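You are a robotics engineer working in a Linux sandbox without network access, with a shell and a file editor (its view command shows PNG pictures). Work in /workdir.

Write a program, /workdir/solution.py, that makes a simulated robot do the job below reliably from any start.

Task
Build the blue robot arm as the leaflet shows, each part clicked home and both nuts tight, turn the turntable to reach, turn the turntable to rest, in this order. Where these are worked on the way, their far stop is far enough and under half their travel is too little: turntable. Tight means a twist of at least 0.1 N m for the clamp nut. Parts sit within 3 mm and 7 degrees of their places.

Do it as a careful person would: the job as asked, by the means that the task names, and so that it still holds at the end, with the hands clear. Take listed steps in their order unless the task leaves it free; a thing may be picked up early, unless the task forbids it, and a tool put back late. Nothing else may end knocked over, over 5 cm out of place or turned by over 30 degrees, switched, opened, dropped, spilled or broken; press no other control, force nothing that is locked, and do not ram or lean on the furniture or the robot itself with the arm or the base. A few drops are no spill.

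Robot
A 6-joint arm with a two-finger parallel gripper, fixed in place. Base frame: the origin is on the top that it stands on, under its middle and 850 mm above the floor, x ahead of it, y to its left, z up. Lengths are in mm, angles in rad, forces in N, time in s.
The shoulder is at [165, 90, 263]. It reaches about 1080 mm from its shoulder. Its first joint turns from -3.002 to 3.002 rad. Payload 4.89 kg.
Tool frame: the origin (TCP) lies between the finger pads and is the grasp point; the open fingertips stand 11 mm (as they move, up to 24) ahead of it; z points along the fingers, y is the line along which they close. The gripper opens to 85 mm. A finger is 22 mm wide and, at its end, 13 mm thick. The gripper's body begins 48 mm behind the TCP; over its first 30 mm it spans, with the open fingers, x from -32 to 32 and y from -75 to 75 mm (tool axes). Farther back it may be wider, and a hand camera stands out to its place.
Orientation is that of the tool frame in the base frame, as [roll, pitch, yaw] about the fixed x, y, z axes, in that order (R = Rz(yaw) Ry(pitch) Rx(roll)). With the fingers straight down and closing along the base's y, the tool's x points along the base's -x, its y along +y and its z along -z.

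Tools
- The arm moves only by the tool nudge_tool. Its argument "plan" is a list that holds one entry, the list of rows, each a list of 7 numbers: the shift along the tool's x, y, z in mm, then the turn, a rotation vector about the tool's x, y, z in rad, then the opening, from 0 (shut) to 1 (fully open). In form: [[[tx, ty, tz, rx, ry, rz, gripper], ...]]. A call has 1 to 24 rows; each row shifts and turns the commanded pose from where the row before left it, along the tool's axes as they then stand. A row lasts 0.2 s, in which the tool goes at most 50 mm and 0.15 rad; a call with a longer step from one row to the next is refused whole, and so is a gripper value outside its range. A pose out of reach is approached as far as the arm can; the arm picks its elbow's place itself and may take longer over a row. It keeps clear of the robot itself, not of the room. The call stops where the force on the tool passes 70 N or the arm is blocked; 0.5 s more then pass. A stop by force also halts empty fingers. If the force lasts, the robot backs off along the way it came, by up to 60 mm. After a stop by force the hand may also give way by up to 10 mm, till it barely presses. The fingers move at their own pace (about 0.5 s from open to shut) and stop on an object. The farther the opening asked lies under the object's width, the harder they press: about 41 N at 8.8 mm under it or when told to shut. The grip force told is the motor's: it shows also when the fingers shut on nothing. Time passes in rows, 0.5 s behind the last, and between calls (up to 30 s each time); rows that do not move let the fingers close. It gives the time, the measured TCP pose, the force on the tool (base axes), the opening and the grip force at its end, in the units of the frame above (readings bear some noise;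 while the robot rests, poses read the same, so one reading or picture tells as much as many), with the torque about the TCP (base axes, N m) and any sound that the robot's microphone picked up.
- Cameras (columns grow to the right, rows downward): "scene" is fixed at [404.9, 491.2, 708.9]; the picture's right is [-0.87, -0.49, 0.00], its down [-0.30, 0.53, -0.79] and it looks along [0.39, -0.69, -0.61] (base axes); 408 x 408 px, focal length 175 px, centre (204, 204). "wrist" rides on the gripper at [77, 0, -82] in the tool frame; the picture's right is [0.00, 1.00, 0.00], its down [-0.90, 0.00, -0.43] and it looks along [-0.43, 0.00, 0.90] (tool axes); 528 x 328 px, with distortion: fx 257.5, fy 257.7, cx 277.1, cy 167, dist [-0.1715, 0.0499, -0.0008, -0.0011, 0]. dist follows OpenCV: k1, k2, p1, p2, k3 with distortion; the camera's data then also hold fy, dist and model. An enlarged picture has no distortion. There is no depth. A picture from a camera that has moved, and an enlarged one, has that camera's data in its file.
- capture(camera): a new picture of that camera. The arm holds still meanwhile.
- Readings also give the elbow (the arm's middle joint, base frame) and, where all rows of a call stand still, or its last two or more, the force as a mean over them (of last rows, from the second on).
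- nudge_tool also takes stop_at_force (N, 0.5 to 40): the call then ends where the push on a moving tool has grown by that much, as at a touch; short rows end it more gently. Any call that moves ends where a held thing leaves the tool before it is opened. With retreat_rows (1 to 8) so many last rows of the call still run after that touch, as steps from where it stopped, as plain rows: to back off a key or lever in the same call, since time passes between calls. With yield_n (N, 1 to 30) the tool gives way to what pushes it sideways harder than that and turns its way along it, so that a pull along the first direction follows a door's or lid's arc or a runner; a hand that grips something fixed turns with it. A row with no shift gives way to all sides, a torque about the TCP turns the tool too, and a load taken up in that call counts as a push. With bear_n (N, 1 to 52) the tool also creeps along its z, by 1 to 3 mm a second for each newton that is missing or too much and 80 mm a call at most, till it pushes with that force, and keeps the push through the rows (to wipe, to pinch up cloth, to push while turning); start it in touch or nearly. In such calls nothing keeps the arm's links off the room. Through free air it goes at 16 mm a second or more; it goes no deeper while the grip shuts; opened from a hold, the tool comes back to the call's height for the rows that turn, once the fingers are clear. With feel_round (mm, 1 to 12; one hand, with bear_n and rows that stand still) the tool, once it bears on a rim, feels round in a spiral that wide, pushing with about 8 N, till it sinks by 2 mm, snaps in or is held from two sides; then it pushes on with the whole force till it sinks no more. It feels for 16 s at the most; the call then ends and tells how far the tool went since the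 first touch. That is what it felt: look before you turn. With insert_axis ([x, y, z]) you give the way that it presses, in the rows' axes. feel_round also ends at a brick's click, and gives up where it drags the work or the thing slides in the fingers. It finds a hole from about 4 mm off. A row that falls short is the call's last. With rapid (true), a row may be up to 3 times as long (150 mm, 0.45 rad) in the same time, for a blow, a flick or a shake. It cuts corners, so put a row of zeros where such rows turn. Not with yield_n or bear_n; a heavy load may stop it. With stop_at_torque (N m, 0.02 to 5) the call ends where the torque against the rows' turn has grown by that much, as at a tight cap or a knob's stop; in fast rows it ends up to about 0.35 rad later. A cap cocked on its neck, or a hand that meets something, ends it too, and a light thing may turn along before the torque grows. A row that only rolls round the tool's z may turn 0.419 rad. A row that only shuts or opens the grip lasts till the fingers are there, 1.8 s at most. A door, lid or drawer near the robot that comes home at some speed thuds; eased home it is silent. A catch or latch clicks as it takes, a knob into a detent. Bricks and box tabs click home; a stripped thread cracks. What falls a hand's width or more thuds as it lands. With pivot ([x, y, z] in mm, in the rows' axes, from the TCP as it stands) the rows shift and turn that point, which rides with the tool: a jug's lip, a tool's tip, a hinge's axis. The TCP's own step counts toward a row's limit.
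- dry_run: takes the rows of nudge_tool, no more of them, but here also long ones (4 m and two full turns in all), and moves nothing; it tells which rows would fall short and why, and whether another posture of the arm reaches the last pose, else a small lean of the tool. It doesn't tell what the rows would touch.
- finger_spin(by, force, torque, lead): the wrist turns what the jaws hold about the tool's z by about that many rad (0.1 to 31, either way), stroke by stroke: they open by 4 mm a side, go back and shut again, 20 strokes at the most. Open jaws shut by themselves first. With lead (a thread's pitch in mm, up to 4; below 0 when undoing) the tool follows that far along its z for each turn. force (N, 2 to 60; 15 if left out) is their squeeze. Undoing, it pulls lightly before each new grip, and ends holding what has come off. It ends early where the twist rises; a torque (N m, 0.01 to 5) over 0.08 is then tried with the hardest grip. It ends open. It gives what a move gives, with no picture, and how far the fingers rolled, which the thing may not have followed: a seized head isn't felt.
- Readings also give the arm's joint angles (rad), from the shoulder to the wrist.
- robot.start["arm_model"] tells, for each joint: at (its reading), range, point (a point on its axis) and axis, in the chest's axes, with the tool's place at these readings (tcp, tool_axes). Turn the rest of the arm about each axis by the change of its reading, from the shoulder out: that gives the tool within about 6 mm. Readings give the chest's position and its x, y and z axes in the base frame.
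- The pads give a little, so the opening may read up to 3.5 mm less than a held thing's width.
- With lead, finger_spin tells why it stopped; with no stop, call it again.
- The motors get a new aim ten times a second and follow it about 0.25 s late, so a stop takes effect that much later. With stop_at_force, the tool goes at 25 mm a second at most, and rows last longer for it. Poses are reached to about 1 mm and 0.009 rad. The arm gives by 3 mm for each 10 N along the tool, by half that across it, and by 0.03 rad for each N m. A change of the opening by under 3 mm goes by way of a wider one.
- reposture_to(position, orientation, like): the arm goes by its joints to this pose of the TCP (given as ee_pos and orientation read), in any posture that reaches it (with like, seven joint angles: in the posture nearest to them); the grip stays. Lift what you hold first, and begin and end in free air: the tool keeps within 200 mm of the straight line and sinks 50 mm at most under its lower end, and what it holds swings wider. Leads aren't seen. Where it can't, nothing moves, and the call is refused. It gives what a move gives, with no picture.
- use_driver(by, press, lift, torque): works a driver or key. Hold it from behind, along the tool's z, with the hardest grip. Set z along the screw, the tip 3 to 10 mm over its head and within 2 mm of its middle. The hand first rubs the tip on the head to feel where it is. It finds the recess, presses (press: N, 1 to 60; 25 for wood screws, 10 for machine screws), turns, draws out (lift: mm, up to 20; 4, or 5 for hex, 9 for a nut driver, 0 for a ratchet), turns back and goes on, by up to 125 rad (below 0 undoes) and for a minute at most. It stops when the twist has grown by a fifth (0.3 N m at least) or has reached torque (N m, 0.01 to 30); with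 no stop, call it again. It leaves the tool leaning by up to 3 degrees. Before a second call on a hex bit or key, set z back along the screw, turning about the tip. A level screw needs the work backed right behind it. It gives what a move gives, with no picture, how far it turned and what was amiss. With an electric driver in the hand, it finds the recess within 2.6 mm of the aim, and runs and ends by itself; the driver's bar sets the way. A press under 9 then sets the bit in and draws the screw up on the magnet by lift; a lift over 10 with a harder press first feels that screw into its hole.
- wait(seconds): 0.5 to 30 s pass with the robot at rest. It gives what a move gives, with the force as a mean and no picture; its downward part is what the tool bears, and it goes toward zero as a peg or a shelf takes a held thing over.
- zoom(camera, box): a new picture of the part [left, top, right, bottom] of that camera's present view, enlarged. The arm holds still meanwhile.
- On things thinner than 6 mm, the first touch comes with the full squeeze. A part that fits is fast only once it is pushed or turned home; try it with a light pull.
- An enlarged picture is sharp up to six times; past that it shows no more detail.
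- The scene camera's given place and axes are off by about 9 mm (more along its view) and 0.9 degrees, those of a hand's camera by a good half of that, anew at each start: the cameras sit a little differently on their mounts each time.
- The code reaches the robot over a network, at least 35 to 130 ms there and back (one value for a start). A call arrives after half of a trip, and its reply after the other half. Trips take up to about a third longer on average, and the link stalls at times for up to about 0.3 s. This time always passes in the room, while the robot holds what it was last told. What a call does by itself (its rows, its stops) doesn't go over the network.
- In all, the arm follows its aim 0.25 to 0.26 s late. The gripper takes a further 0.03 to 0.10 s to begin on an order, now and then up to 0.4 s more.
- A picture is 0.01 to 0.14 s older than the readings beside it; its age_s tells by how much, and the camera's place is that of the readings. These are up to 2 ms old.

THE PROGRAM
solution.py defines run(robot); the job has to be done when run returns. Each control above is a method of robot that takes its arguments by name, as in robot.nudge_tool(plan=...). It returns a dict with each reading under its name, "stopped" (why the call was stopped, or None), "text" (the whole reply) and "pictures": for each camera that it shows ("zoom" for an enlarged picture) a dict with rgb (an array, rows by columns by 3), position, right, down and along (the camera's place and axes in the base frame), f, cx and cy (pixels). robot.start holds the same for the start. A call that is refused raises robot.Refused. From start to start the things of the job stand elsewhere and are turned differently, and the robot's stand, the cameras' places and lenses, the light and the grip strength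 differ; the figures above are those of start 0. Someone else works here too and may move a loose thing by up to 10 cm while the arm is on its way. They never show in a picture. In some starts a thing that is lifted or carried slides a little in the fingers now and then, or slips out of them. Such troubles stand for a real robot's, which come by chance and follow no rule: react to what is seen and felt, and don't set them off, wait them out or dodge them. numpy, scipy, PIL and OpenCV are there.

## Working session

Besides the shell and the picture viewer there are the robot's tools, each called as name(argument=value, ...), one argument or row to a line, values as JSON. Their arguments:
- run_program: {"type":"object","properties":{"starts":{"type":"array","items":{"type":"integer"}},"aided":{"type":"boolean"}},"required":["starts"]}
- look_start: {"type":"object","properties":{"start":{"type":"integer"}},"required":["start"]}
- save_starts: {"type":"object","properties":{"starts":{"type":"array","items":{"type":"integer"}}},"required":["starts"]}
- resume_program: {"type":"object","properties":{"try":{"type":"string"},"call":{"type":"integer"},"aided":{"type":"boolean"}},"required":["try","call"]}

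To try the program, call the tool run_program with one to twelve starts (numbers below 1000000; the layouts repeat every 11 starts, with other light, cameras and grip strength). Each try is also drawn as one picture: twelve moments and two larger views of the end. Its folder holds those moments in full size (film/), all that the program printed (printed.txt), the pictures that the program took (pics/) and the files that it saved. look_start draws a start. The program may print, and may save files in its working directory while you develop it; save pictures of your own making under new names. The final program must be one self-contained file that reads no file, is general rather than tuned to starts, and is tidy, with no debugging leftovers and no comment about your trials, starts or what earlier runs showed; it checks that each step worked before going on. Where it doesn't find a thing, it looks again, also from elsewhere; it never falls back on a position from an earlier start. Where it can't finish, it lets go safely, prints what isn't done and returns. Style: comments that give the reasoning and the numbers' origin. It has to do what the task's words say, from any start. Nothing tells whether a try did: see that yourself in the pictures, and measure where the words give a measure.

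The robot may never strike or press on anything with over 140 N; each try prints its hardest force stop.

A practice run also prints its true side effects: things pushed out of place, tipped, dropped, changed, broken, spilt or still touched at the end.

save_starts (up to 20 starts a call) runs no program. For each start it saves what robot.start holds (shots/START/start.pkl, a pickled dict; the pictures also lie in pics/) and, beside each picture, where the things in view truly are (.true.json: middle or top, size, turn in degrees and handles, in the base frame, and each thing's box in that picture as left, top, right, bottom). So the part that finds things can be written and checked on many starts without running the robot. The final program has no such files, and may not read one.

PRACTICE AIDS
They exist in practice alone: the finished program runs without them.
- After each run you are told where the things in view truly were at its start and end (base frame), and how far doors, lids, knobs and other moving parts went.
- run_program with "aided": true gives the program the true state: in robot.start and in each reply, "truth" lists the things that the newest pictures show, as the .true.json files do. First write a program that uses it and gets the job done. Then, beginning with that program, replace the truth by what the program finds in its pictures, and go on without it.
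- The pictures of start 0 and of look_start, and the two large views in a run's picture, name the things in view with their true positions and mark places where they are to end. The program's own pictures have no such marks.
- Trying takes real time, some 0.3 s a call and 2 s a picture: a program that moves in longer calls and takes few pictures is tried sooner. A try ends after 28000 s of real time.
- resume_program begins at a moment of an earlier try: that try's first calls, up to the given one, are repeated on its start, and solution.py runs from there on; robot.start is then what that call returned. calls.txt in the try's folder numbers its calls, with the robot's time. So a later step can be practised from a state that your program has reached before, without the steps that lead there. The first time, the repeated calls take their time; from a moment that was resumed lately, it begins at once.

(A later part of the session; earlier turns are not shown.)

```bash
cd /workdir && cat src/d_kit.py src/e_arm.py
```

```text
# ---------------------------------------------------------------- the kit
# All sizes are measured on the kit itself. Each part is drawn as it sits in the leaflet: z up, the servo horns
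# facing -y, the arm pointing along -x, and the origin at its foot (under its socket, if it has one).

SIDES = (-1, 1)
BOARD = (225, 88, 8)      # the plywood parts board: half its length and width, and its thickness
PLATE, DECK = 9.8, 68.5   # the tops of the base plate and of the turntable
STUD = (34.0, 16.1)       # the studs stand at plus and minus this x
POST_TOP = 88.4           # the clamp bar lies on the posts under the studs
REACH = np.radians(120)   # the turntable's mark and far stop; REST is its other stop, at 0


def span(half, middle=0.0):
    return middle - half, middle + half


def pocket(middle, inner, outer, z, colour):
    """Four walls round a pocket, from their inner and outer half sizes."""
    x, y = middle
    return ([wall(0, x + s * inner[0], x + s * outer[0], span(outer[1], y), z, colour) for s in SIDES]
            + [wall(1, y + s * inner[1], y + s * outer[1], span(inner[0], x), z, colour) for s in SIDES])


def cradle(x, inner, outer, back, slot, front, z):
    """A servo's seat: a back wall, and side walls with a slot for its lugs."""
    return ([wall(1, *back, span(inner, x), z, "blue")]
            + [wall(0, x + s * inner, x + s * outer, y, z, "blue")
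               for s in SIDES for y in ((slot[1], back[1]), (front, slot[0]))])


def socket(colour):
    """The block that goes over a 16 x 6 mm tenon."""
    return [box(span(11.9), span(6.9), (0, 21.9), colour, 0.5), box(span(9), span(4), (-0.05, 1), "hole", 0)]


def servo(colour, half, height, lugs, label, shaft, shoulder):
    """A lying servo with its lugs, its label and its white horn, whose tenon points up from shoulder."""
    x, y = shaft
    return [box(span(half[0]), span(half[1]), (0, height), colour, 0.7),
            box(span(lugs[0]), span(1.15, lugs[1]), (1.1, height - 1.2), colour, 0.4),
            box(span(label[0]), span(4.15, label[1]), (height - 1, height + 0.05), "white", 0),
            cylinder((x, height / 2), 5.5, (-half[1] - 2, -half[1]), colour, 1, sides=12),
            cylinder((x, height / 2), 7, span(3.9, y), "white", 1, sides=16),
            box(span(11, x), span(3.9, y), (height / 2 + 0.2, shoulder), "white", 0.7),
            tenon(span(8.05, x), span(3.05, y), (shoulder, shoulder + 17.4), "white")]


def claw_finger(colour, side):
    """side is 1 for the finger at the front, which bends out towards -y, and -1 for its mirror image."""
    def mirrored(points):
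        return [(x, side * y) for x, y in points]

    return ([box((4.2 * s, 7.9 * s), span(7.9), (0, 11.9), colour) for s in SIDES]
            + [box(span(4.2), (4.2 * s, 7.9 * s), (0, 11.9), colour) for s in SIDES]
            + [prism(mirrored([(-7, 2.8), (-7, -7.7), (-30, -18.2), (-33.2, -10.2)]), (0, 10.1), colour, radius=0.5),
               prism(mirrored([(-30.7, -14.8), (-32.7, -17.9), (-58, -3.3), (-58, 4.8), (-50.3, 4.8)]),
                     (0, 10.1), colour, radius=0.5),
               box((-57.8, -49.3), (4.8 * side, 5.9 * side), (0.5, 9.6), "black", 0),
               box(span(6), (7.9 * side, 10.5 * side), (0, 5), colour)])


def base_pieces():
    screws = [cylinder((x, 55.4 * s), 2.6, (8, 9.4), "grey", radius=0, sides=10) for x in (-89.4, 121.2) for s in SIDES]
    return ([box((-99.6, 131.6), span(65.8), (0, 9), "white", 1), cylinder((0, 0), 47.8, (9, 62), "white", sides=28),
             box(span(28, 97.6), span(19.8, -22.1), (9, 12), "black"),
             box(span(19.3, 98), span(2.2, -9), (12, 21), "black"), box(span(14.3, 98), span(2.2, -35), (12, 21), "black")]
            + [cylinder((98.2 + 12 * s, 31.9), 2.7, (8, 9.1), "brass", radius=0, sides=12) for s in SIDES]
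            + pocket((98.2, 31.9), (26.6, 15.5), (30, 18.8), (9, 17.9), "white") + screws)


def turntable_pieces():
    return ([cylinder((0, 0), 47.7, (63.1, DECK), "blue", sides=48),
             prism([(-47.8, 0), (-37.8, 5.3), (-37.8, -5.3)], (DECK - 1, DECK + 0.05), "white", radius=0)]
            + cradle(0, 20.5, 24, (27.5, 31), (-2.4, 1.2), -10.8, (DECK, 78.7))
            + [cylinder((s * STUD[0], STUD[1]), 6.45, (DECK, POST_TOP), "blue", radius=0.6) for s in SIDES]
            + [cylinder((s * STUD[0], STUD[1]), 2.55, (POST_TOP, 102.8), "grey", radius=0.6, sides=12) for s in SIDES])


SHAPES = {
    "base": base_pieces(),
    "turntable": turntable_pieces(),
    "stand": base_pieces() + turntable_pieces(),
    "parts board": [box(span(BOARD[0]), span(BOARD[1]), (0, BOARD[2]), "wood")]
    + [tenon(span(8, x), span(3, y), (BOARD[2], 23.6), "grey") for x, y in ((-178.3, 38.1), (-92.2, -62))],
    "battery pack": [box(span(25.85), span(14.85), (0, 21.7), "orange", 1.5),
                     box((19.6, 22), span(14.95), (-0.1, 21.8), "black", 1.5)],
    "control board": [box(span(27), span(17.9), (8, 9.5), "black", 0), box((15.1, 28.9), span(5.95), (9.5, 19.7), "grey", 0.4),
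                      box(span(17), span(0.4, 13), (0, 8), "hand", 0), box(span(12), span(0.4, -13), (0, 8), "hand", 0)]
    + [cylinder((-20, 4.5 * s), 3.2, (9.5, 16.5), "grey", sides=12) for s in SIDES],
    "shoulder servo": servo("black", (19.75, 18.35), 20.2, (26.85, -8.75), (15.1, 13.8), (-10, -27.85), 20.8),
    "clamp bar": [box(span(42.9), span(7.95), (0, 7.8), "blue")]
    + [cylinder((s * STUD[0], 0), 3.1, (-0.05, 7.85), "hole", radius=0, sides=16) for s in SIDES],
    "clamp nut": [cylinder((0, 0), 8.35, (3.8, 12.8), "brass", radius=0.4), cylinder((0, 0), 5.4, (0, 3.8), "brass", sides=16),
                  cylinder((0, 0), 2.8, (-0.05, 12.85), "hole", radius=0, sides=12)],
    "upper arm": socket("blue") + cradle(-11.5, 16.4, 19.9, (28.9, 32.5), (7.2, 10.2), -0.9, (101.1, 109))
    + [prism([(-11.9, 21.9), (11.9, 21.9), (3.3, 96.1), (-26.7, 96.1)], span(3.9), "blue", 1),
       prism([(-2.5, 21.9), (2.5, 21.9), (-9, 96.1), (-14, 96.1)], (3.9, 7), "blue", 1),
       prism([(7, 71), (7, 96.1), (27.9, 96.1)], span(3, -11.6), "blue", 0),
       box(span(19.9, -11.5), (-3.8, 32.5), (96.1, 101.1), "blue", 0.6)],
    "elbow servo": servo("purple", (15.65, 14.8), 17, (22.85, -5), (12.1, 10.55), (-7.95, -24.25), 17.5),
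    "servo clip": [box(span(24.1), span(6.95), (22, 26), "white", 0.5)]
    + [box((20.5 * s, 24.2 * s), span(6.95), (0, 22), "white") for s in SIDES],
    "forearm": socket("green") + [box((-101, 0), span(2.9), (0.4, 21.8), "green", 0.5),
                                  box(span(10.8, -101), span(6.9), (0.3, 21.8), "green", 0.7),
                                  tenon(span(8, -101), span(2.95), (21.8, 39.3), "green")],
    "claw plate": socket("blue") + pocket((-26.05, 0), (6.4, 11.9), (9.5, 15), (4.4, 12.7), "blue")
    + [box((-40, -11.9), span(13), (0, 4.4), "blue", 0.7), box((-63.7, -40), span(24.8), (0, 4.4), "blue", 1)]
    + [tenon(span(4, -53.05), span(4, 12 * s), (4.4, 19.9), "blue", rise=2) for s in SIDES],
    "claw servo": [box(span(5.95), span(11.35), (0, 21.3), "red", 0.6), box(span(5.95), span(16), (15.2, 17.6), "red", 0.4),
                   cylinder((0, -5.55), 5.4, (21.3, 26), "red", radius=0.5, sides=16),
                   cylinder((0, -5.55), 5.15, (26, 29.4), "white", radius=0.5, sides=16),
                   cylinder((0, 1.4), 2.8, (21.3, 25), "red", radius=0.6, sides=12)],
    "green claw finger": claw_finger("green", 1),
    "blue claw finger": claw_finger("blue", -1),
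}
SOLIDS = {name: Solid(pieces, 0.8 if name == "clamp nut" else 1.5) for name, pieces in SHAPES.items()}


def resting_attitudes(solid, weight_at, symmetries):
    """The rotations in which a solid lies still on a level surface, and the tilt that it takes to tip it from each."""
    hull = ConvexHull(solid.corners)
    downs, tilts = [], []
    for plane in hull.equations[np.argsort(-hull.equations @ np.r_[weight_at, 1])]:
        down, height = plane[:3], -plane @ np.r_[weight_at, 1]
        if any(angle(S[:3, :3] @ down, other) < 0.2 for other in downs for S in symmetries):
            continue
        feet = solid.corners[solid.corners @ down + plane[3] > -0.3]
        flat = (feet - weight_at) @ axes(down, np.eye(3)[np.abs(down).argmin()])[:, :2]
        tilt = np.arctan2(-ConvexHull(flat, qhull_options="QJ").equations[:, 2].max(), height)
        if tilt > 0.12:
            downs.append(down)
            tilts.append(tilt)
    return [axes(-down, np.eye(3)[np.abs(down).argmin()]).T for down in downs], tilts


class Part:
    """One of the kit's parts, with where it belongs and what is known of it now.

    It sits at seat in the frame of its carrier, and goes in by depth. Each of its grips is a block of it
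    that the pads may squeeze: (x span, y span, z span, the axis that they close along[, a turn about z]).
    """

    def __init__(self, name, colour, carrier, seat, depth, grips, symmetries=(), shape=None):
        self.name, self.colour, self.carrier, self.seat, self.depth = name, colour, carrier, pose(seat), depth
        self.grips, self.symmetries = grips, [np.eye(4), *symmetries]
        self.solid = solid = SOLIDS[shape or name]
        grid = np.stack(np.meshgrid(*(np.arange(a + 0.7, b, 1.5) for a, b in zip(solid.low, solid.high))), -1).reshape(-1, 3)
        self.weight_at = grid[solid.distance(grid) < 0].mean(0)
        self.rests, self.steadiness = resting_attitudes(solid, self.weight_at, self.symmetries)
        self.threaded = shape == "clamp nut"
        self.clicks = not name.startswith("clamp")
        self.T = None                 # where it was last seen; None while that isn't known
        self.not_at = []              # where it seemed to be from afar, and was not
        self.seated = self.cleared = False

    def grasps(self):
        return Grasps(self)

    def falls_to(self, up, rest):
        """Whether the part topples into this resting attitude if it is let go on the bench with this direction of it up."""
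        arms = self.solid.corners - self.weight_at
        for _ in range(200):
            foot = arms[(arms @ up).argmin()]
            up = unit(up + 0.03 * unit(foot - up * (foot @ up)))
        return any(angle(S[:3, :3] @ up, rest[2]) < 0.1 for S in self.symmetries)

    @property
    def middle(self):
        return apply(self.T, self.solid.centre)

    @property
    def size(self):
        """The height of a picture that holds all of it."""
        return 2 * self.solid.reach + 22


def kit():
    """The parts, in the order of the leaflet's steps."""
    def nut(name, side):
        return Part(name, "gold", "clamp bar", (side * STUD[0], 0, 7.8), 7, [(span(2), span(8.35), (3.8, 12.8), 1)],
                    [pose(turn=Z * k * np.pi / 12) for k in range(1, 24)], "clamp nut")

    def finger(colour, side):
        return Part(colour + " claw finger", colour, "claw plate", (-53.05, -12 * side, 4.4), 16,
                    [((-32, -10), span(4.6, 0.5 * side), (0, 10.1), 1, 0.44 * side), ((-30, -7), span(9, -9 * side), (0, 10.1), 2),
                     ((-58, 7.9), span(4, 0.75 * side), (0, 10.1), 0), (span(7.5), span(7.9), (5.5, 11.9), 1)])

    half_turns = [about((0, 0, 3.9), np.pi * axis) for axis in (Z, X, Y)]
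    return [
        Part("battery pack", "orange", "base", (98.2, 31.9, 9.8), 9,
             [(span(24), span(14.85), (1.5, 20.2), 1), (span(25.85), span(13), (1.5, 20.2), 0), (span(24), span(13), (0, 21.7), 2)]),
        Part("control board", "black", "base", (98, -22, 15.8), 6,
             [(span(26), span(17.9), (6.5, 9.5), 1), ((15.5, 28.5), span(5.95), (9.5, 19.7), 1),
              ((-27, 28.9), span(4), (8, 10.5), 0)]),
        Part("shoulder servo", "black", "turntable", (0, 8.2, DECK + 0.4), 10,
             [(span(19), span(18.35), (0.7, 19.5), 1), (span(19.75), (-7, 17.6), (0.7, 19.5), 0), (span(19), span(17.6), (0, 20.2), 2)]),
        Part("clamp bar", "blue", "turntable", (0, STUD[1], POST_TOP + 0.4), 15,
             [(span(40), span(7.95), (0, 7.8), 1), (span(28), span(7.9), (0, 7.8), 2)], half_turns),
        nut("left clamp nut", -1),
        nut("right clamp nut", 1),
        Part("upper arm", "blue", "shoulder servo", (-10, -27.85, 21.4), 18,
             [(span(19.9, -11.5), (-1, 32), (96.5, 108), 0), (span(11.9), span(6.5), (0.5, 21.5), 0),
              (span(11.5), span(6.9), (0.5, 21.5), 1)]),
        Part("elbow servo", "purple", "upper arm", (-11.5, 13.7, 101.1), 8,
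             [(span(15.65), (-3.5, 14), (0.7, 16.3), 0), (span(15), span(14.8), (0.7, 16.3), 1), (span(15), span(14), (0, 17), 2)]),
        Part("servo clip", "white", "upper arm", (-11.5, 22, 96), 22,
             [(span(24.2), span(6.9), (8, 25.5), 0), (span(23), span(6.95), (22, 26), 1)], [pose(turn=np.pi * Z)]),
        Part("forearm", "green", "elbow servo", (-7.95, -24.25, 17.9), 18,
             [(span(11.4), span(6.9), (0.5, 21.4), 1), ((-89, -13), span(2.9), (1, 21.3), 1),
              (span(8, -101), span(2.9), (22, 36.8), 0), ((-89, -13), span(2.5), (0.4, 21.8), 2)]),
        Part("claw plate", "blue", "forearm", (-101, 0, 22), 18,
             [(span(11.4), span(6.9), (0.5, 21.4), 1), ((-63, -41), span(24.8), (0.5, 4), 1), (span(9, -26), span(15), (4.4, 12.7), 1),
              (span(11), span(6.5), (0, 21.9), 2), ((-63.7, -40), span(24), (0.5, 4), 0)]),
        Part("claw servo", "red", "claw plate", (-26.05, 0, 4.4), 9,
             [(span(5.5), span(16), (15.2, 17.6), 1), (span(5.95), span(11), (0.6, 20.7), 0)]),
        finger("green", 1),
        finger("blue", -1),
    ]


# ---------------------------------------------------------------- the robot
# Link lengths and ranges are those of robot.start["arm_model"]; the hand's sizes are those given for it,
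# filled in from enlarged pictures of it.

FIRST_AXIS = np.array([60.0, 0.0, 263.0])       # where the first joint's axis meets the shoulder's
UPPER, LOWER, SIDE, WRIST, TOOL = 425.0, 392.0, 134.0, 100.0, 242.0
STRETCH = UPPER + LOWER - 5                     # the elbow stays a little bent, or it moves badly
ROLL = 3.0                                      # the last joint ends at 3.05
FULL = 85.0                                     # the widest opening
CAMERA = pose((77.0, 0.0, -81.3), axes((-0.43, 0.0, 0.903), Y))


def wrist_of(position, z):
    """For a TCP and a tool axis: the wrist's middle, and the arm plane's outward and sideways directions."""
    middle = position - TOOL * z
    d = middle - FIRST_AXIS
    turn = heading(d) - np.arcsin(min(1.0, SIDE / np.hypot(d[0], d[1])))
    return middle, level(turn), level(turn + np.pi / 2)


def roll_of(T):
    """The last joint's angle at a tool pose."""
    z = T[:3, 2]
    zero = unit(cross(wrist_of(T[:3, 3], z)[2], z))
    return np.arctan2(z @ cross(zero, T[:3, 0]), zero @ T[:3, 0])


def tool_pose(position, z, roll):
    z = unit(z)
    zero = cross(wrist_of(position, z)[2], z)
    return pose(position, axes(z, zero)) @ pose(turn=Z * roll)


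def links(T):
    """Points down the middle of the wrist and the lower arm at a tool pose, or None if it is out of reach."""
    z = T[:3, 2]
    middle, outward, sideways = wrist_of(T[:3, 3], z)
    link = middle - WRIST * unit(cross(z, sideways))
    r, h = (link - FIRST_AXIS) @ outward, link[2] - FIRST_AXIS[2]
    d = np.hypot(r, h)
    if not 200 < d < STRETCH or r < 120 or abs(z @ sideways) > 0.93 or abs(roll_of(T)) > ROLL:
        return None
    out = (T[:3, 3] - FIRST_AXIS) * (1, 1, 0)
    if heading(outward) < -1.8 or heading(out) > 0.85 or h < -105 or out @ out < 230 ** 2:       # it would meet its own body
        return None
    lean = np.arctan2(r, h) - np.arccos((UPPER ** 2 + d ** 2 - LOWER ** 2) / (2 * UPPER * d))
    elbow = FIRST_AXIS + UPPER * (np.sin(lean) * outward + np.cos(lean) * Z)
    end = link - SIDE * sideways
    return np.array([T[:3, 3] - 150 * z, middle, link, end, 0.7 * end + 0.3 * elbow, 0.4 * end + 0.6 * elbow])


def between(A, B, step=45.0, turn=0.13):
    """Poses from A to B: straight for the TCP, and rolling the way that the last joint allows."""
    far, tilt = np.linalg.norm(B[:3, 3] - A[:3, 3]), angle(A[:3, 2], B[:3, 2])
    first, last = roll_of(A), roll_of(B)
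    count = max(1, int(max(far / step, np.hypot(tilt, last - first) / turn)))
    while True:
        poses = [tool_pose(A[:3, 3] + t * (B[:3, 3] - A[:3, 3]), A[:3, 2] + t * (B[:3, 2] - A[:3, 2]),
                           first + t * (last - first)) for t in np.arange(1, count + 1) / count]
        gaps = np.array([gap(P, Q) for P, Q in zip([A] + poses, poses)])
        if np.all(gaps <= (step, turn)):
            return poses
        count += 1


def fingertip(width):
    """How far the fingertips stand ahead of the TCP: they swing on 57.5 mm links, from 11 mm (open) to 24."""
    return np.sqrt(57.5 ** 2 - (width / 2 - 5.7) ** 2) - 33.3


def hand_boxes(width):
    """The hand as boxes in the tool frame, as rows of lower and upper corners: first the fingers, then the body."""
    tip, w = fingertip(width), width / 2
    half = [[-11, w, tip - 38, 11, w + 7, tip],                       # pad
            [-8, w + 7, tip - 38, 8, w + 13.5, tip - 1],              # finger
            [-14, w + 2, tip - 58, 14, w + 17, tip - 33],             # its joint
            [-9, w + 15, tip - 60, 9, w + 33, tip - 42],              # its heel
            [-20, 5, -85, 20, w + 10, tip - 52],                      # its link
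            [-14, 55, -95, 14, 77, -32]]                              # the outer coupler
    other = [[a, -e, c, d, -b, f] for a, b, c, d, e, f in half]
    body = [[-30, -42, -108, 30, 42, -48], [-18, -75, -100, 18, 75, -62],        # palm, cranks
            [-38, -38, -160, 38, 38, -104], [-59, -18, -128, -32, 18, -85],      # neck, plug
            [62, -16, -124, 100, 16, -86], [35, -8, -132, 70, 8, -105]]          # camera, its bracket
    return np.array([b for pair in zip(half, other) for b in pair] + body, float).reshape(-1, 2, 3)


def hand_solid(width):
    """The fingers, as far as they hide things from the hand's camera."""
    return Solid([box(*b.T, "hand") for b in hand_boxes(width)[:10]], spacing=50)


class Setback(Exception):
    """A step did not work out, and may be tried anew; the message says what was seen or felt."""


class Stuck(Exception):
    """The job cannot be finished; the message says why."""


class Robot:
    """The robot's calls, in terms of poses."""

    def __init__(self, robot):
        self.robot = robot
        self.aim = FULL                   # the opening that is asked for
        self.mount = np.eye(4)            # the camera's true pose in its told one
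        self.white = np.full(3, 200.0)    # how the white bench reads in the hand's camera
        self.heard = []
        self.note(robot.start)
        self.lens = robot.start["pictures"]["wrist"]

    def note(self, reply):
        self.T = pose(reply["ee_pos"], Rotation.from_euler("xyz", reply["orientation"]).as_matrix())
        self.width = reply["width"]
        self.force = np.array(reply["wrist_force"], float)
        self.torque = np.array(reply["ft_torque"], float)
        self.stopped = reply["stopped"] or ("out of reach" if "out of reach" in reply["text"] else None)
        return self.listen(reply)

    def listen(self, reply):
        self.heard += [line for line in reply["text"].splitlines() if line.startswith("heard")]
        return reply

    def has_heard(self, sound):
        """Whether this sound has come since it was last asked for."""
        came = any(sound in line for line in self.heard)
        self.heard = [line.replace(sound, "") for line in self.heard]
        return came

    def call(self, name, **arguments):
        return self.note(getattr(self.robot, name)(**arguments))

    def send(self, poses, start=None, **options):
        """One call whose rows go through these tool poses."""
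        rows, last = [], self.T if start is None else start
        for T in poses:
            step = inv(last) @ T
            rows.append([*map(float, step[:3, 3]), *map(float, rotvec(step)), float(np.clip(self.aim / FULL, 0, 1))])
            last = T
        return self.call("nudge_tool", plan=[rows], **options)

    def follow(self, poses, **options):
        """Goes through the poses; tells whether it got to the end without a stop."""
        for i in range(0, len(poses), 24):
            self.send(poses[i:i + 24], **options)
            if self.stopped:
                return False
        return True

    def move(self, *goals, step=45.0, turn=0.13, **options):
        poses = []
        for A, B in zip((self.T,) + goals, goals):
            poses += between(A, B, step, turn)
        return self.follow(poses, **options)

    def settle(self, goal, point=(0, 0, 0), within=(0.3, 0.004)):
        """A pose is reached to about 1 mm only, but it is read to 0.1 mm: corrects till this point is on it."""
        for _ in range(5):
            if np.all(np.less(gap(self.T, goal, point), within)):
                break
            if not self.move(goal):
                break
        return gap(self.T, goal, point)

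    def open(self, width):
        self.aim = width
        self.send([self.T])

    def look(self, point, size, balance=False):
        """An enlarged picture about size mm high with this point in its middle, as far as the camera sees it."""
        lens = self.lens
        self.call("wait", seconds=0.5)        # a picture is older than the pose told with it, so the arm must be still
        local = apply(inv(self.T @ CAMERA @ self.mount), point)
        flat = local[:2] / local[2]
        r2 = min(flat @ flat, 1.5)
        middle = np.array([lens["cx"], lens["cy"]]) + lens["f"] * flat * (1 + lens["dist"][0] * r2 + lens["dist"][1] * r2 ** 2)
        whole = np.array(lens["rgb"].shape[1::-1], float)
        half = whole / 2 * np.clip(size * lens["f"] / local[2] / whole[1], 1 / 6, 1)
        middle = np.clip(middle, half, whole - half)
        reply = self.listen(self.robot.zoom(camera="wrist", box=[float(v) for v in (*(middle - half), *(middle + half))]))
        picture = reply["pictures"]["zoom"]
        if balance:
            self.white = white_of(picture["rgb"])
        view = View(picture, self.mount, self.white)
        view.hand = hand_solid(self.width), self.T
        return view
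```

```bash
cd /workdir && cat src/f_bench.py
```

```text
# ---------------------------------------------------------------- the bench

# Shares of a part's edges that the pictures bear out. One that is there shows 0.3 to 0.8, the right part in a wrong
# attitude up to 0.4, and one that isn't there under 0.1.
PLAIN, SURE, FAIR, FAINT = 0.45, 0.35, 0.22, 0.1


def spot_stand(view, near=None):
    """The base's pose in a view and its share of edges borne out: it is sought at blue patches, or all round near."""
    stand, sketch = SOLIDS["stand"], Sketch(view, 1.5 if near is None else 2)
    turns = [pose(turn=turn * Z) for turn in np.arange(0, 2 * np.pi, 0.06)]
    if near is None:
        poses = [planar(pose(sketch.rays_end(seed, DECK))) @ turn for seed in sketch.blobs("blue", 7000) for turn in turns]
    else:
        poses = [sketch.match(stand, near @ turn, anywhere=True)[0] for turn in turns]
    if not poses:
        return None, 0.0
    T, _ = max((sketch.match(stand, T) for T in poses), key=score_of)
    return fit(stand, T, [view], (6, 3, 1.5), loose=(9, 9, 6, 0.015, 0.015, 0.1))


def likelihood(T):
    """Few parts lie upside down, and many would look much the same if they did."""
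    return 1.0 if T[2, 2] > -0.7 else 0.8


def printed(T, views):
    """Only its print tells the battery's top from its bottom: 1 if the views show print on the top at this pose,
    -1 if they show none, 0 if they don't show that face."""
    face = apply(T, [(x, y, 21.7) for x in np.arange(-16, 14, 0.5) for y in np.arange(-8, 8, 0.5)])
    shades = [np.percentile(sample(view.rgb, view.project(face)[0][None])[0, :, 0], (3, 60)) for view in views
              if angle(view.camera[:3, 3] - face[0], T[:3, 2]) < 1.2]
    return 0 if not shades else 1 if min(dark / usual for dark, usual in shades) < 0.85 else -1


class Bench:
    """What is known of the things on the bench."""

    def __init__(self):
        self.base = self.turntable = self.board = None
        self.parts = kit()

    def named(self, name):
        return next(part for part in self.parts if part.name == name)

    def things(self, but=()):
        """(solid, pose) of all that has been found, but for these parts."""
        fixed = zip(("base", "turntable", "parts board"), (self.base, self.turntable, self.board))
        return ([(SOLIDS[name], T) for name, T in fixed if T is not None]
                + [(part.solid, part.T) for part in self.parts if part.T is not None and part not in but])

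    def seat_of(self, part):
        carrier = {"base": self.base, "turntable": self.turntable}.get(part.carrier)
        return (self.seat_of(self.named(part.carrier)) if carrier is None else carrier) @ part.seat

    def loose(self):
        return [part for part in self.parts if not part.seated]

    def built(self):
        """The base and the turntable, each with all that sits on it, as two solids."""
        groups = [list(SHAPES["base"]), list(SHAPES["turntable"])]
        for part in self.parts:
            if part.seated:
                on_table = part.carrier != "base"
                T = inv(self.turntable if on_table else self.base) @ self.seat_of(part)
                groups[on_table] += [piece.moved(T) for piece in part.solid.pieces]
        return [Solid(pieces) for pieces in groups]

    def set_stand(self, base, turntable):
        self.base, self.turntable = planar(base), planar(turntable)
        for part in self.parts:
            if part.seated:
                part.T = self.seat_of(part)

    @property
    def turned(self):
        """The turntable's angle from REST."""
        return wrap(heading(self.turntable[:3, 0]) - heading(self.base[:3, 0]))

    def track(self, views, base, reaches, blockers=()):
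        """Follows the turntable, and if asked the base, in new views: neither is fixed, so any push may move them.

        Returns the share of edges borne out; if that is too small, nothing is changed.
        """
        lower, upper = self.built()
        B, T, slack = self.base, self.turntable, reaches[0] / 3
        if base:
            B, support = fit(lower, B, views, reaches, [*blockers, (upper, T)], (slack, slack, 0.02, 2e-4, 2e-4, 0.01 * slack), most=900)
            T = B @ inv(self.base) @ T
        if base != "only":
            T, support = fit(upper, T, views, reaches, [*blockers, (lower, B)], (slack, slack, 0.02, 2e-4, 2e-4, 0.04 * slack), T, 1200)
            B = B if base else shifted(B, T[:3, 3] - B[:3, 3])
        if support > FAIR:
            self.set_stand(B, T)
        return support

    def spot_work(self, view):
        """Finds the base, and the turntable's angle on it, anywhere in a view; tells whether it did."""
        known, B = (self.base, self.turntable), planar(spot_stand(view, self.base)[0])
        sketch, upper = Sketch(view, 2), self.built()[1]
        self.set_stand(B, max((B @ pose(turn=a * Z) for a in np.linspace(0, REACH, 31)), key=lambda T: sketch.match(upper, T)[1]))
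        found = self.track([view], True, WIDELY) > FAIR
        if not found:
            self.set_stand(*known)
        return found

    def in_seat(self, part, views):
        """The share of a part's edges that the views bear out in its seat: 0 if they clearly show it beside or above
        that, and FAIR if they hardly show the place."""
        seat, blockers = self.seat_of(part), self.things(but=[part])
        if sum(len(Edges(part.solid, seat, view, 1, blockers, 400).points) for view in views) < 30:
            return FAIR
        held, support = fit(part.solid, seat, views, (2, 1), blockers, (0.5, 0.5, 0.1, 0.01, 0.01, 0.01))
        free, other = fit(part.solid, seat, views, (5, 2.5, 1), blockers, (2, 2, 3, 0.1, 0.1, 0.1))
        off = gap(free, held, part.solid.centre)[0] > 2.5 or angle(free[:3, 2], Z) > 0.1
        return 0.0 if off and other > max(1.25 * support, 0.9 * SURE) else support

    def to_come(self, part):
        """(solid, pose) of the parts that will sit in the arm by the time that this one goes in, and don't yet."""
        return [(other.solid, self.seat_of(other)) for other in self.parts[:self.parts.index(part)] if not other.seated]

    def ground(self, points, spare=0.0):
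        """The height of what a loose part would lie on at these points, with the raised areas widened by spare."""
        x, y, _ = np.moveaxis(apply(inv(self.base), points), -1, 0)
        height = np.where(np.hypot(x, y) < 47.7 + spare, DECK, PLATE * ((abs(x - 16) < 115.6 + spare) & (abs(y) < 65.8 + spare)))
        if self.board is not None:
            over = np.all(abs(apply(inv(self.board), points)[..., :2]) < np.add(BOARD[:2], spare), -1)
            height = np.maximum(height, BOARD[2] * over)
        return height

    def spot_board(self, views):
        """The parts board, roughly: a rectangle of wood with none round it (the floor is wood too), on a 4 mm grid."""
        grid = np.stack([*np.meshgrid(np.arange(-900, 600, 4), np.arange(-700, 300, 4)), np.full((250, 375), BOARD[2])], -1)
        grid = apply(self.base, grid)
        wood, seen = np.zeros((2,) + grid.shape[:2], np.float32)
        for view in views:
            pixels, depth = view.project(grid)
            shows = view.inside(pixels) & (depth > 0)
            wood += shows * (lookup(view.blurred(1)[1], pixels, COLOURS.index("wood")) - 0.5)
            seen += shows
        offsets, best = np.stack(np.meshgrid(*[np.arange(-280, 281, 4)] * 2), -1), (0.0, None)
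        for a in np.arange(0, np.pi, 0.03):
            beyond = (abs(offsets @ pose(turn=a * Z)[:2, :2]) - BOARD[:2]).max(2)
            inner, rim = beyond < 0, (beyond > 0) & (beyond < 20)
            score = cv2.filter2D(wood / np.maximum(seen, 1), -1, np.float32(inner / inner.sum() - rim / rim.sum()),
                                 borderType=cv2.BORDER_CONSTANT)
            if score.max() > best[0]:
                best = score.max(), planar(pose(grid.reshape(-1, 3)[score.argmax()], (a + heading(self.base[:3, 0])) * Z))
        return best

    def fit_board(self, views):
        """Sets the parts board exactly; its pegs tell which way round it lies."""
        solid = SOLIDS["parts board"]
        T, _ = fit(solid, self.board, views, WIDELY, loose=(20, 20, 0.01, 1e-4, 1e-4, 0.1))
        pegs = Solid(solid.pieces[1:])
        self.board = planar(max((T, T @ pose(turn=np.pi * Z)), key=lambda P: fit(pegs, P, views, (2,), loose=[0.01] * 6)[1]))

    def laid(self, part, R, middle):
        """The pose of a part so turned, lying flat under this point."""
        T = pose(middle, R) @ pose(-part.solid.centre)
        return shifted(T, Z * (self.ground(middle) - apply(T, part.solid.corners)[:, 2].min()))

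    def tipped(self, part, T):
        """The pose that a part sinks into from here: over an edge it tilts till its weight is lowest."""
        skin = part.solid.skin[::2]
        for step in (0.15, 0.06, 0.02, 0.006):
            poses = [about(apply(T, part.weight_at), (a * step, b * step, 0)) @ T
                     for a, b in itertools.product((0, -1, 1, -2, 2), repeat=2)]
            points = np.array([apply(P, skin) for P in poses])
            lifts = (self.ground(points) - points[..., 2]).max(1)
            T = shifted(poses[lifts.argmin()], Z * lifts.min())
        return T

    def guesses(self, part, sketch, seed, rests):
        """The best matches round a seed (with None, anywhere in the sketch), for these attitudes and all headings."""
        def laid_at(pixel, R):
            spot = sketch.rays_end(pixel, 15)
            return self.laid(part, R, sketch.rays_end(pixel, apply(self.laid(part, R, spot), part.solid.centre)[2]))

        found = []
        for rest in rests:
            alike = sum(abs(rest[2] @ S[:3, :3] @ rest[2] - 1) < 0.01 for S in part.symmetries)
            count = int(2 * np.pi * part.solid.reach / 5 / alike) + 1
            for k in range(count):
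                R = pose(turn=Z * 2 * np.pi * k / count / alike)[:3, :3] @ rest
                pixel = seed
                if seed is None:
                    T, _ = sketch.match(part.solid, laid_at(sketch.middle, R), anywhere=True)
                    pixel = sketch.pixels(apply(T, part.solid.centre))
                found.append(sketch.match(part.solid, laid_at(pixel, R)))
        return found

    def measure(self, part, T, views, reaches):
        """Fits a loose part from this pose on; returns its pose and the share of its edges borne out.

        Height and tilt show badly from above, so they are taken from how it must lie, unless the pictures clearly
        tell otherwise (it may lean on another part).
        """
        blockers = self.things(but=[part])
        views = [view for view in views if view.inside(view.project(apply(T, part.solid.centre))[0], -10)]
        free, free_support = fit(part.solid, T, views, reaches, blockers, (8, 8, 4, 0.1, 0.1, 0.2), most=250)
        if free_support < 0.7 * FAIR:
            return free, free_support
        T, support = fit(part.solid, self.tipped(part, free), views, (2, 1.5), blockers, (3, 3, 0.03, 0.002, 0.002, 0.1), most=250)
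        if support < 0.8 * free_support:
            T, support = free, 0.8 * free_support
        if part.threaded and abs(T[2, 2]) < 0.99:         # a round part is reckoned to lie with its y axis level
            T = T @ pose(turn=Z * heading(T[2, :2]))
        return T, support

    def examine(self, part, views):
        """Measures a part in close views. From afar most parts look much the same turned end for end, so that is tried too."""
        T, support = self.measure(part, part.T, views, (5, 2.5, 1.5))
        best = T, support * likelihood(T)
        for axis in (X, Y, Z):
            turn = about(part.solid.centre, np.pi * axis)
            if support > 0.7 * FAIR and not any(np.allclose(turn[:3, :3], S[:3, :3]) for S in part.symmetries):
                twin, share = self.measure(part, self.tipped(part, T @ turn), views, (4, 2, 1.5))
                best = max(best, (twin, 0.97 * share * likelihood(twin)), key=score_of)
        T, support = best
        if part.name == "battery pack":
            over = T @ about(part.solid.centre, np.pi * X)
            T = over if printed(over, views) > printed(T, views) else T
        return T, support / likelihood(best[0])

    def judge(self, part, guesses, views):
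        """Fits the best few distinct guesses to all views; returns the best pose and its share of edges borne out."""
        tried, best = [], (None, 0.0)
        for T, score in sorted(guesses, key=score_of, reverse=True):
            if len(tried) == 6 or (tried and score < (0.85 if best[1] > SURE else 0.65) * tried[0][0]):
                break
            if (any(np.all(np.less(gap(T, other, part.solid.centre), (12, 0.4))) for _, other in tried)
                    or any(np.linalg.norm(apply(T, part.solid.centre) - spot) < 15 for spot in part.not_at)):
                continue
            tried.append((score, T))
            tipped = self.tipped(part, T)
            for start in [T, tipped] if max(gap(T, tipped, part.solid.centre) / np.array([1.5, 0.04])) > 1 else [T]:
                P, support = self.measure(part, start, views, (6, 3, 1.5))
                support *= likelihood(P)
                if support > best[1] and not self.taken(apply(P, part.solid.skin[::5]), part):
                    best = P, support
        return best

    def taken(self, points, part):
        """Whether a good share of these points lies inside other things."""
        inside = points[:, 2] < self.ground(points) - 3
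        for other in self.parts:
            if other.T is not None and other is not part and np.linalg.norm(other.middle - points.mean(0)) < 140:
                inside |= other.solid.distance(apply(inv(other.T), points)) < 0.5
        return inside.mean() > 0.12

    def seeds(self, part, sketches):
        """(sketch, seed) pairs on patches of the part's colour; of seeds at one spot, that nearest to a picture's middle."""
        area = np.prod(np.sort(part.solid.high - part.solid.low)[1:]) * 0.6
        found = [(sketch, seed) for sketch in sketches for seed in sketch.blobs(part.colour, area)]
        others = [other for other in self.parts if other.T is not None and other is not part]
        kept, spots = [], []
        for sketch, seed in sorted(found, key=lambda entry: np.linalg.norm(entry[1] - entry[0].middle)):
            spot = sketch.rays_end(seed, 15)
            if (all(np.linalg.norm(spot - other) > 14 for other in spots)
                    and all(other.solid.distance(apply(inv(other.T), [spot]))[0] > 4 for other in others)):
                kept.append((sketch, seed))
                spots.append(spot)
        return kept

    def search(self, parts, views, enough=SURE):
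        """Looks for these parts in the views, till enough of their edges are borne out: the large ones first, and
        first as they usually lie and by their colour."""
        sketches = [Sketch(view, 1.0) for view in views]
        best = {part: 0.0 for part in parts}
        for usual, by_colour in ((True, True), (True, False), (False, True), (False, False)):
            for part in sorted(parts, key=lambda part: -part.solid.reach):
                if best[part] >= enough or (by_colour and part.colour == "white"):
                    continue
                rests = [R for k, R in enumerate(part.rests) if usual == (k == 0 or R[2, 2] > 0.95)]
                seeds = self.seeds(part, sketches) if by_colour else [(sketch, None) for sketch in sketches]
                guesses = [guess for sketch, seed in seeds for guess in self.guesses(part, sketch, seed, rests)]
                T, support = self.judge(part, guesses, views)
                if support > max(best[part] * 1.1, FAIR):
                    part.T, best[part] = T, support
        return best
```

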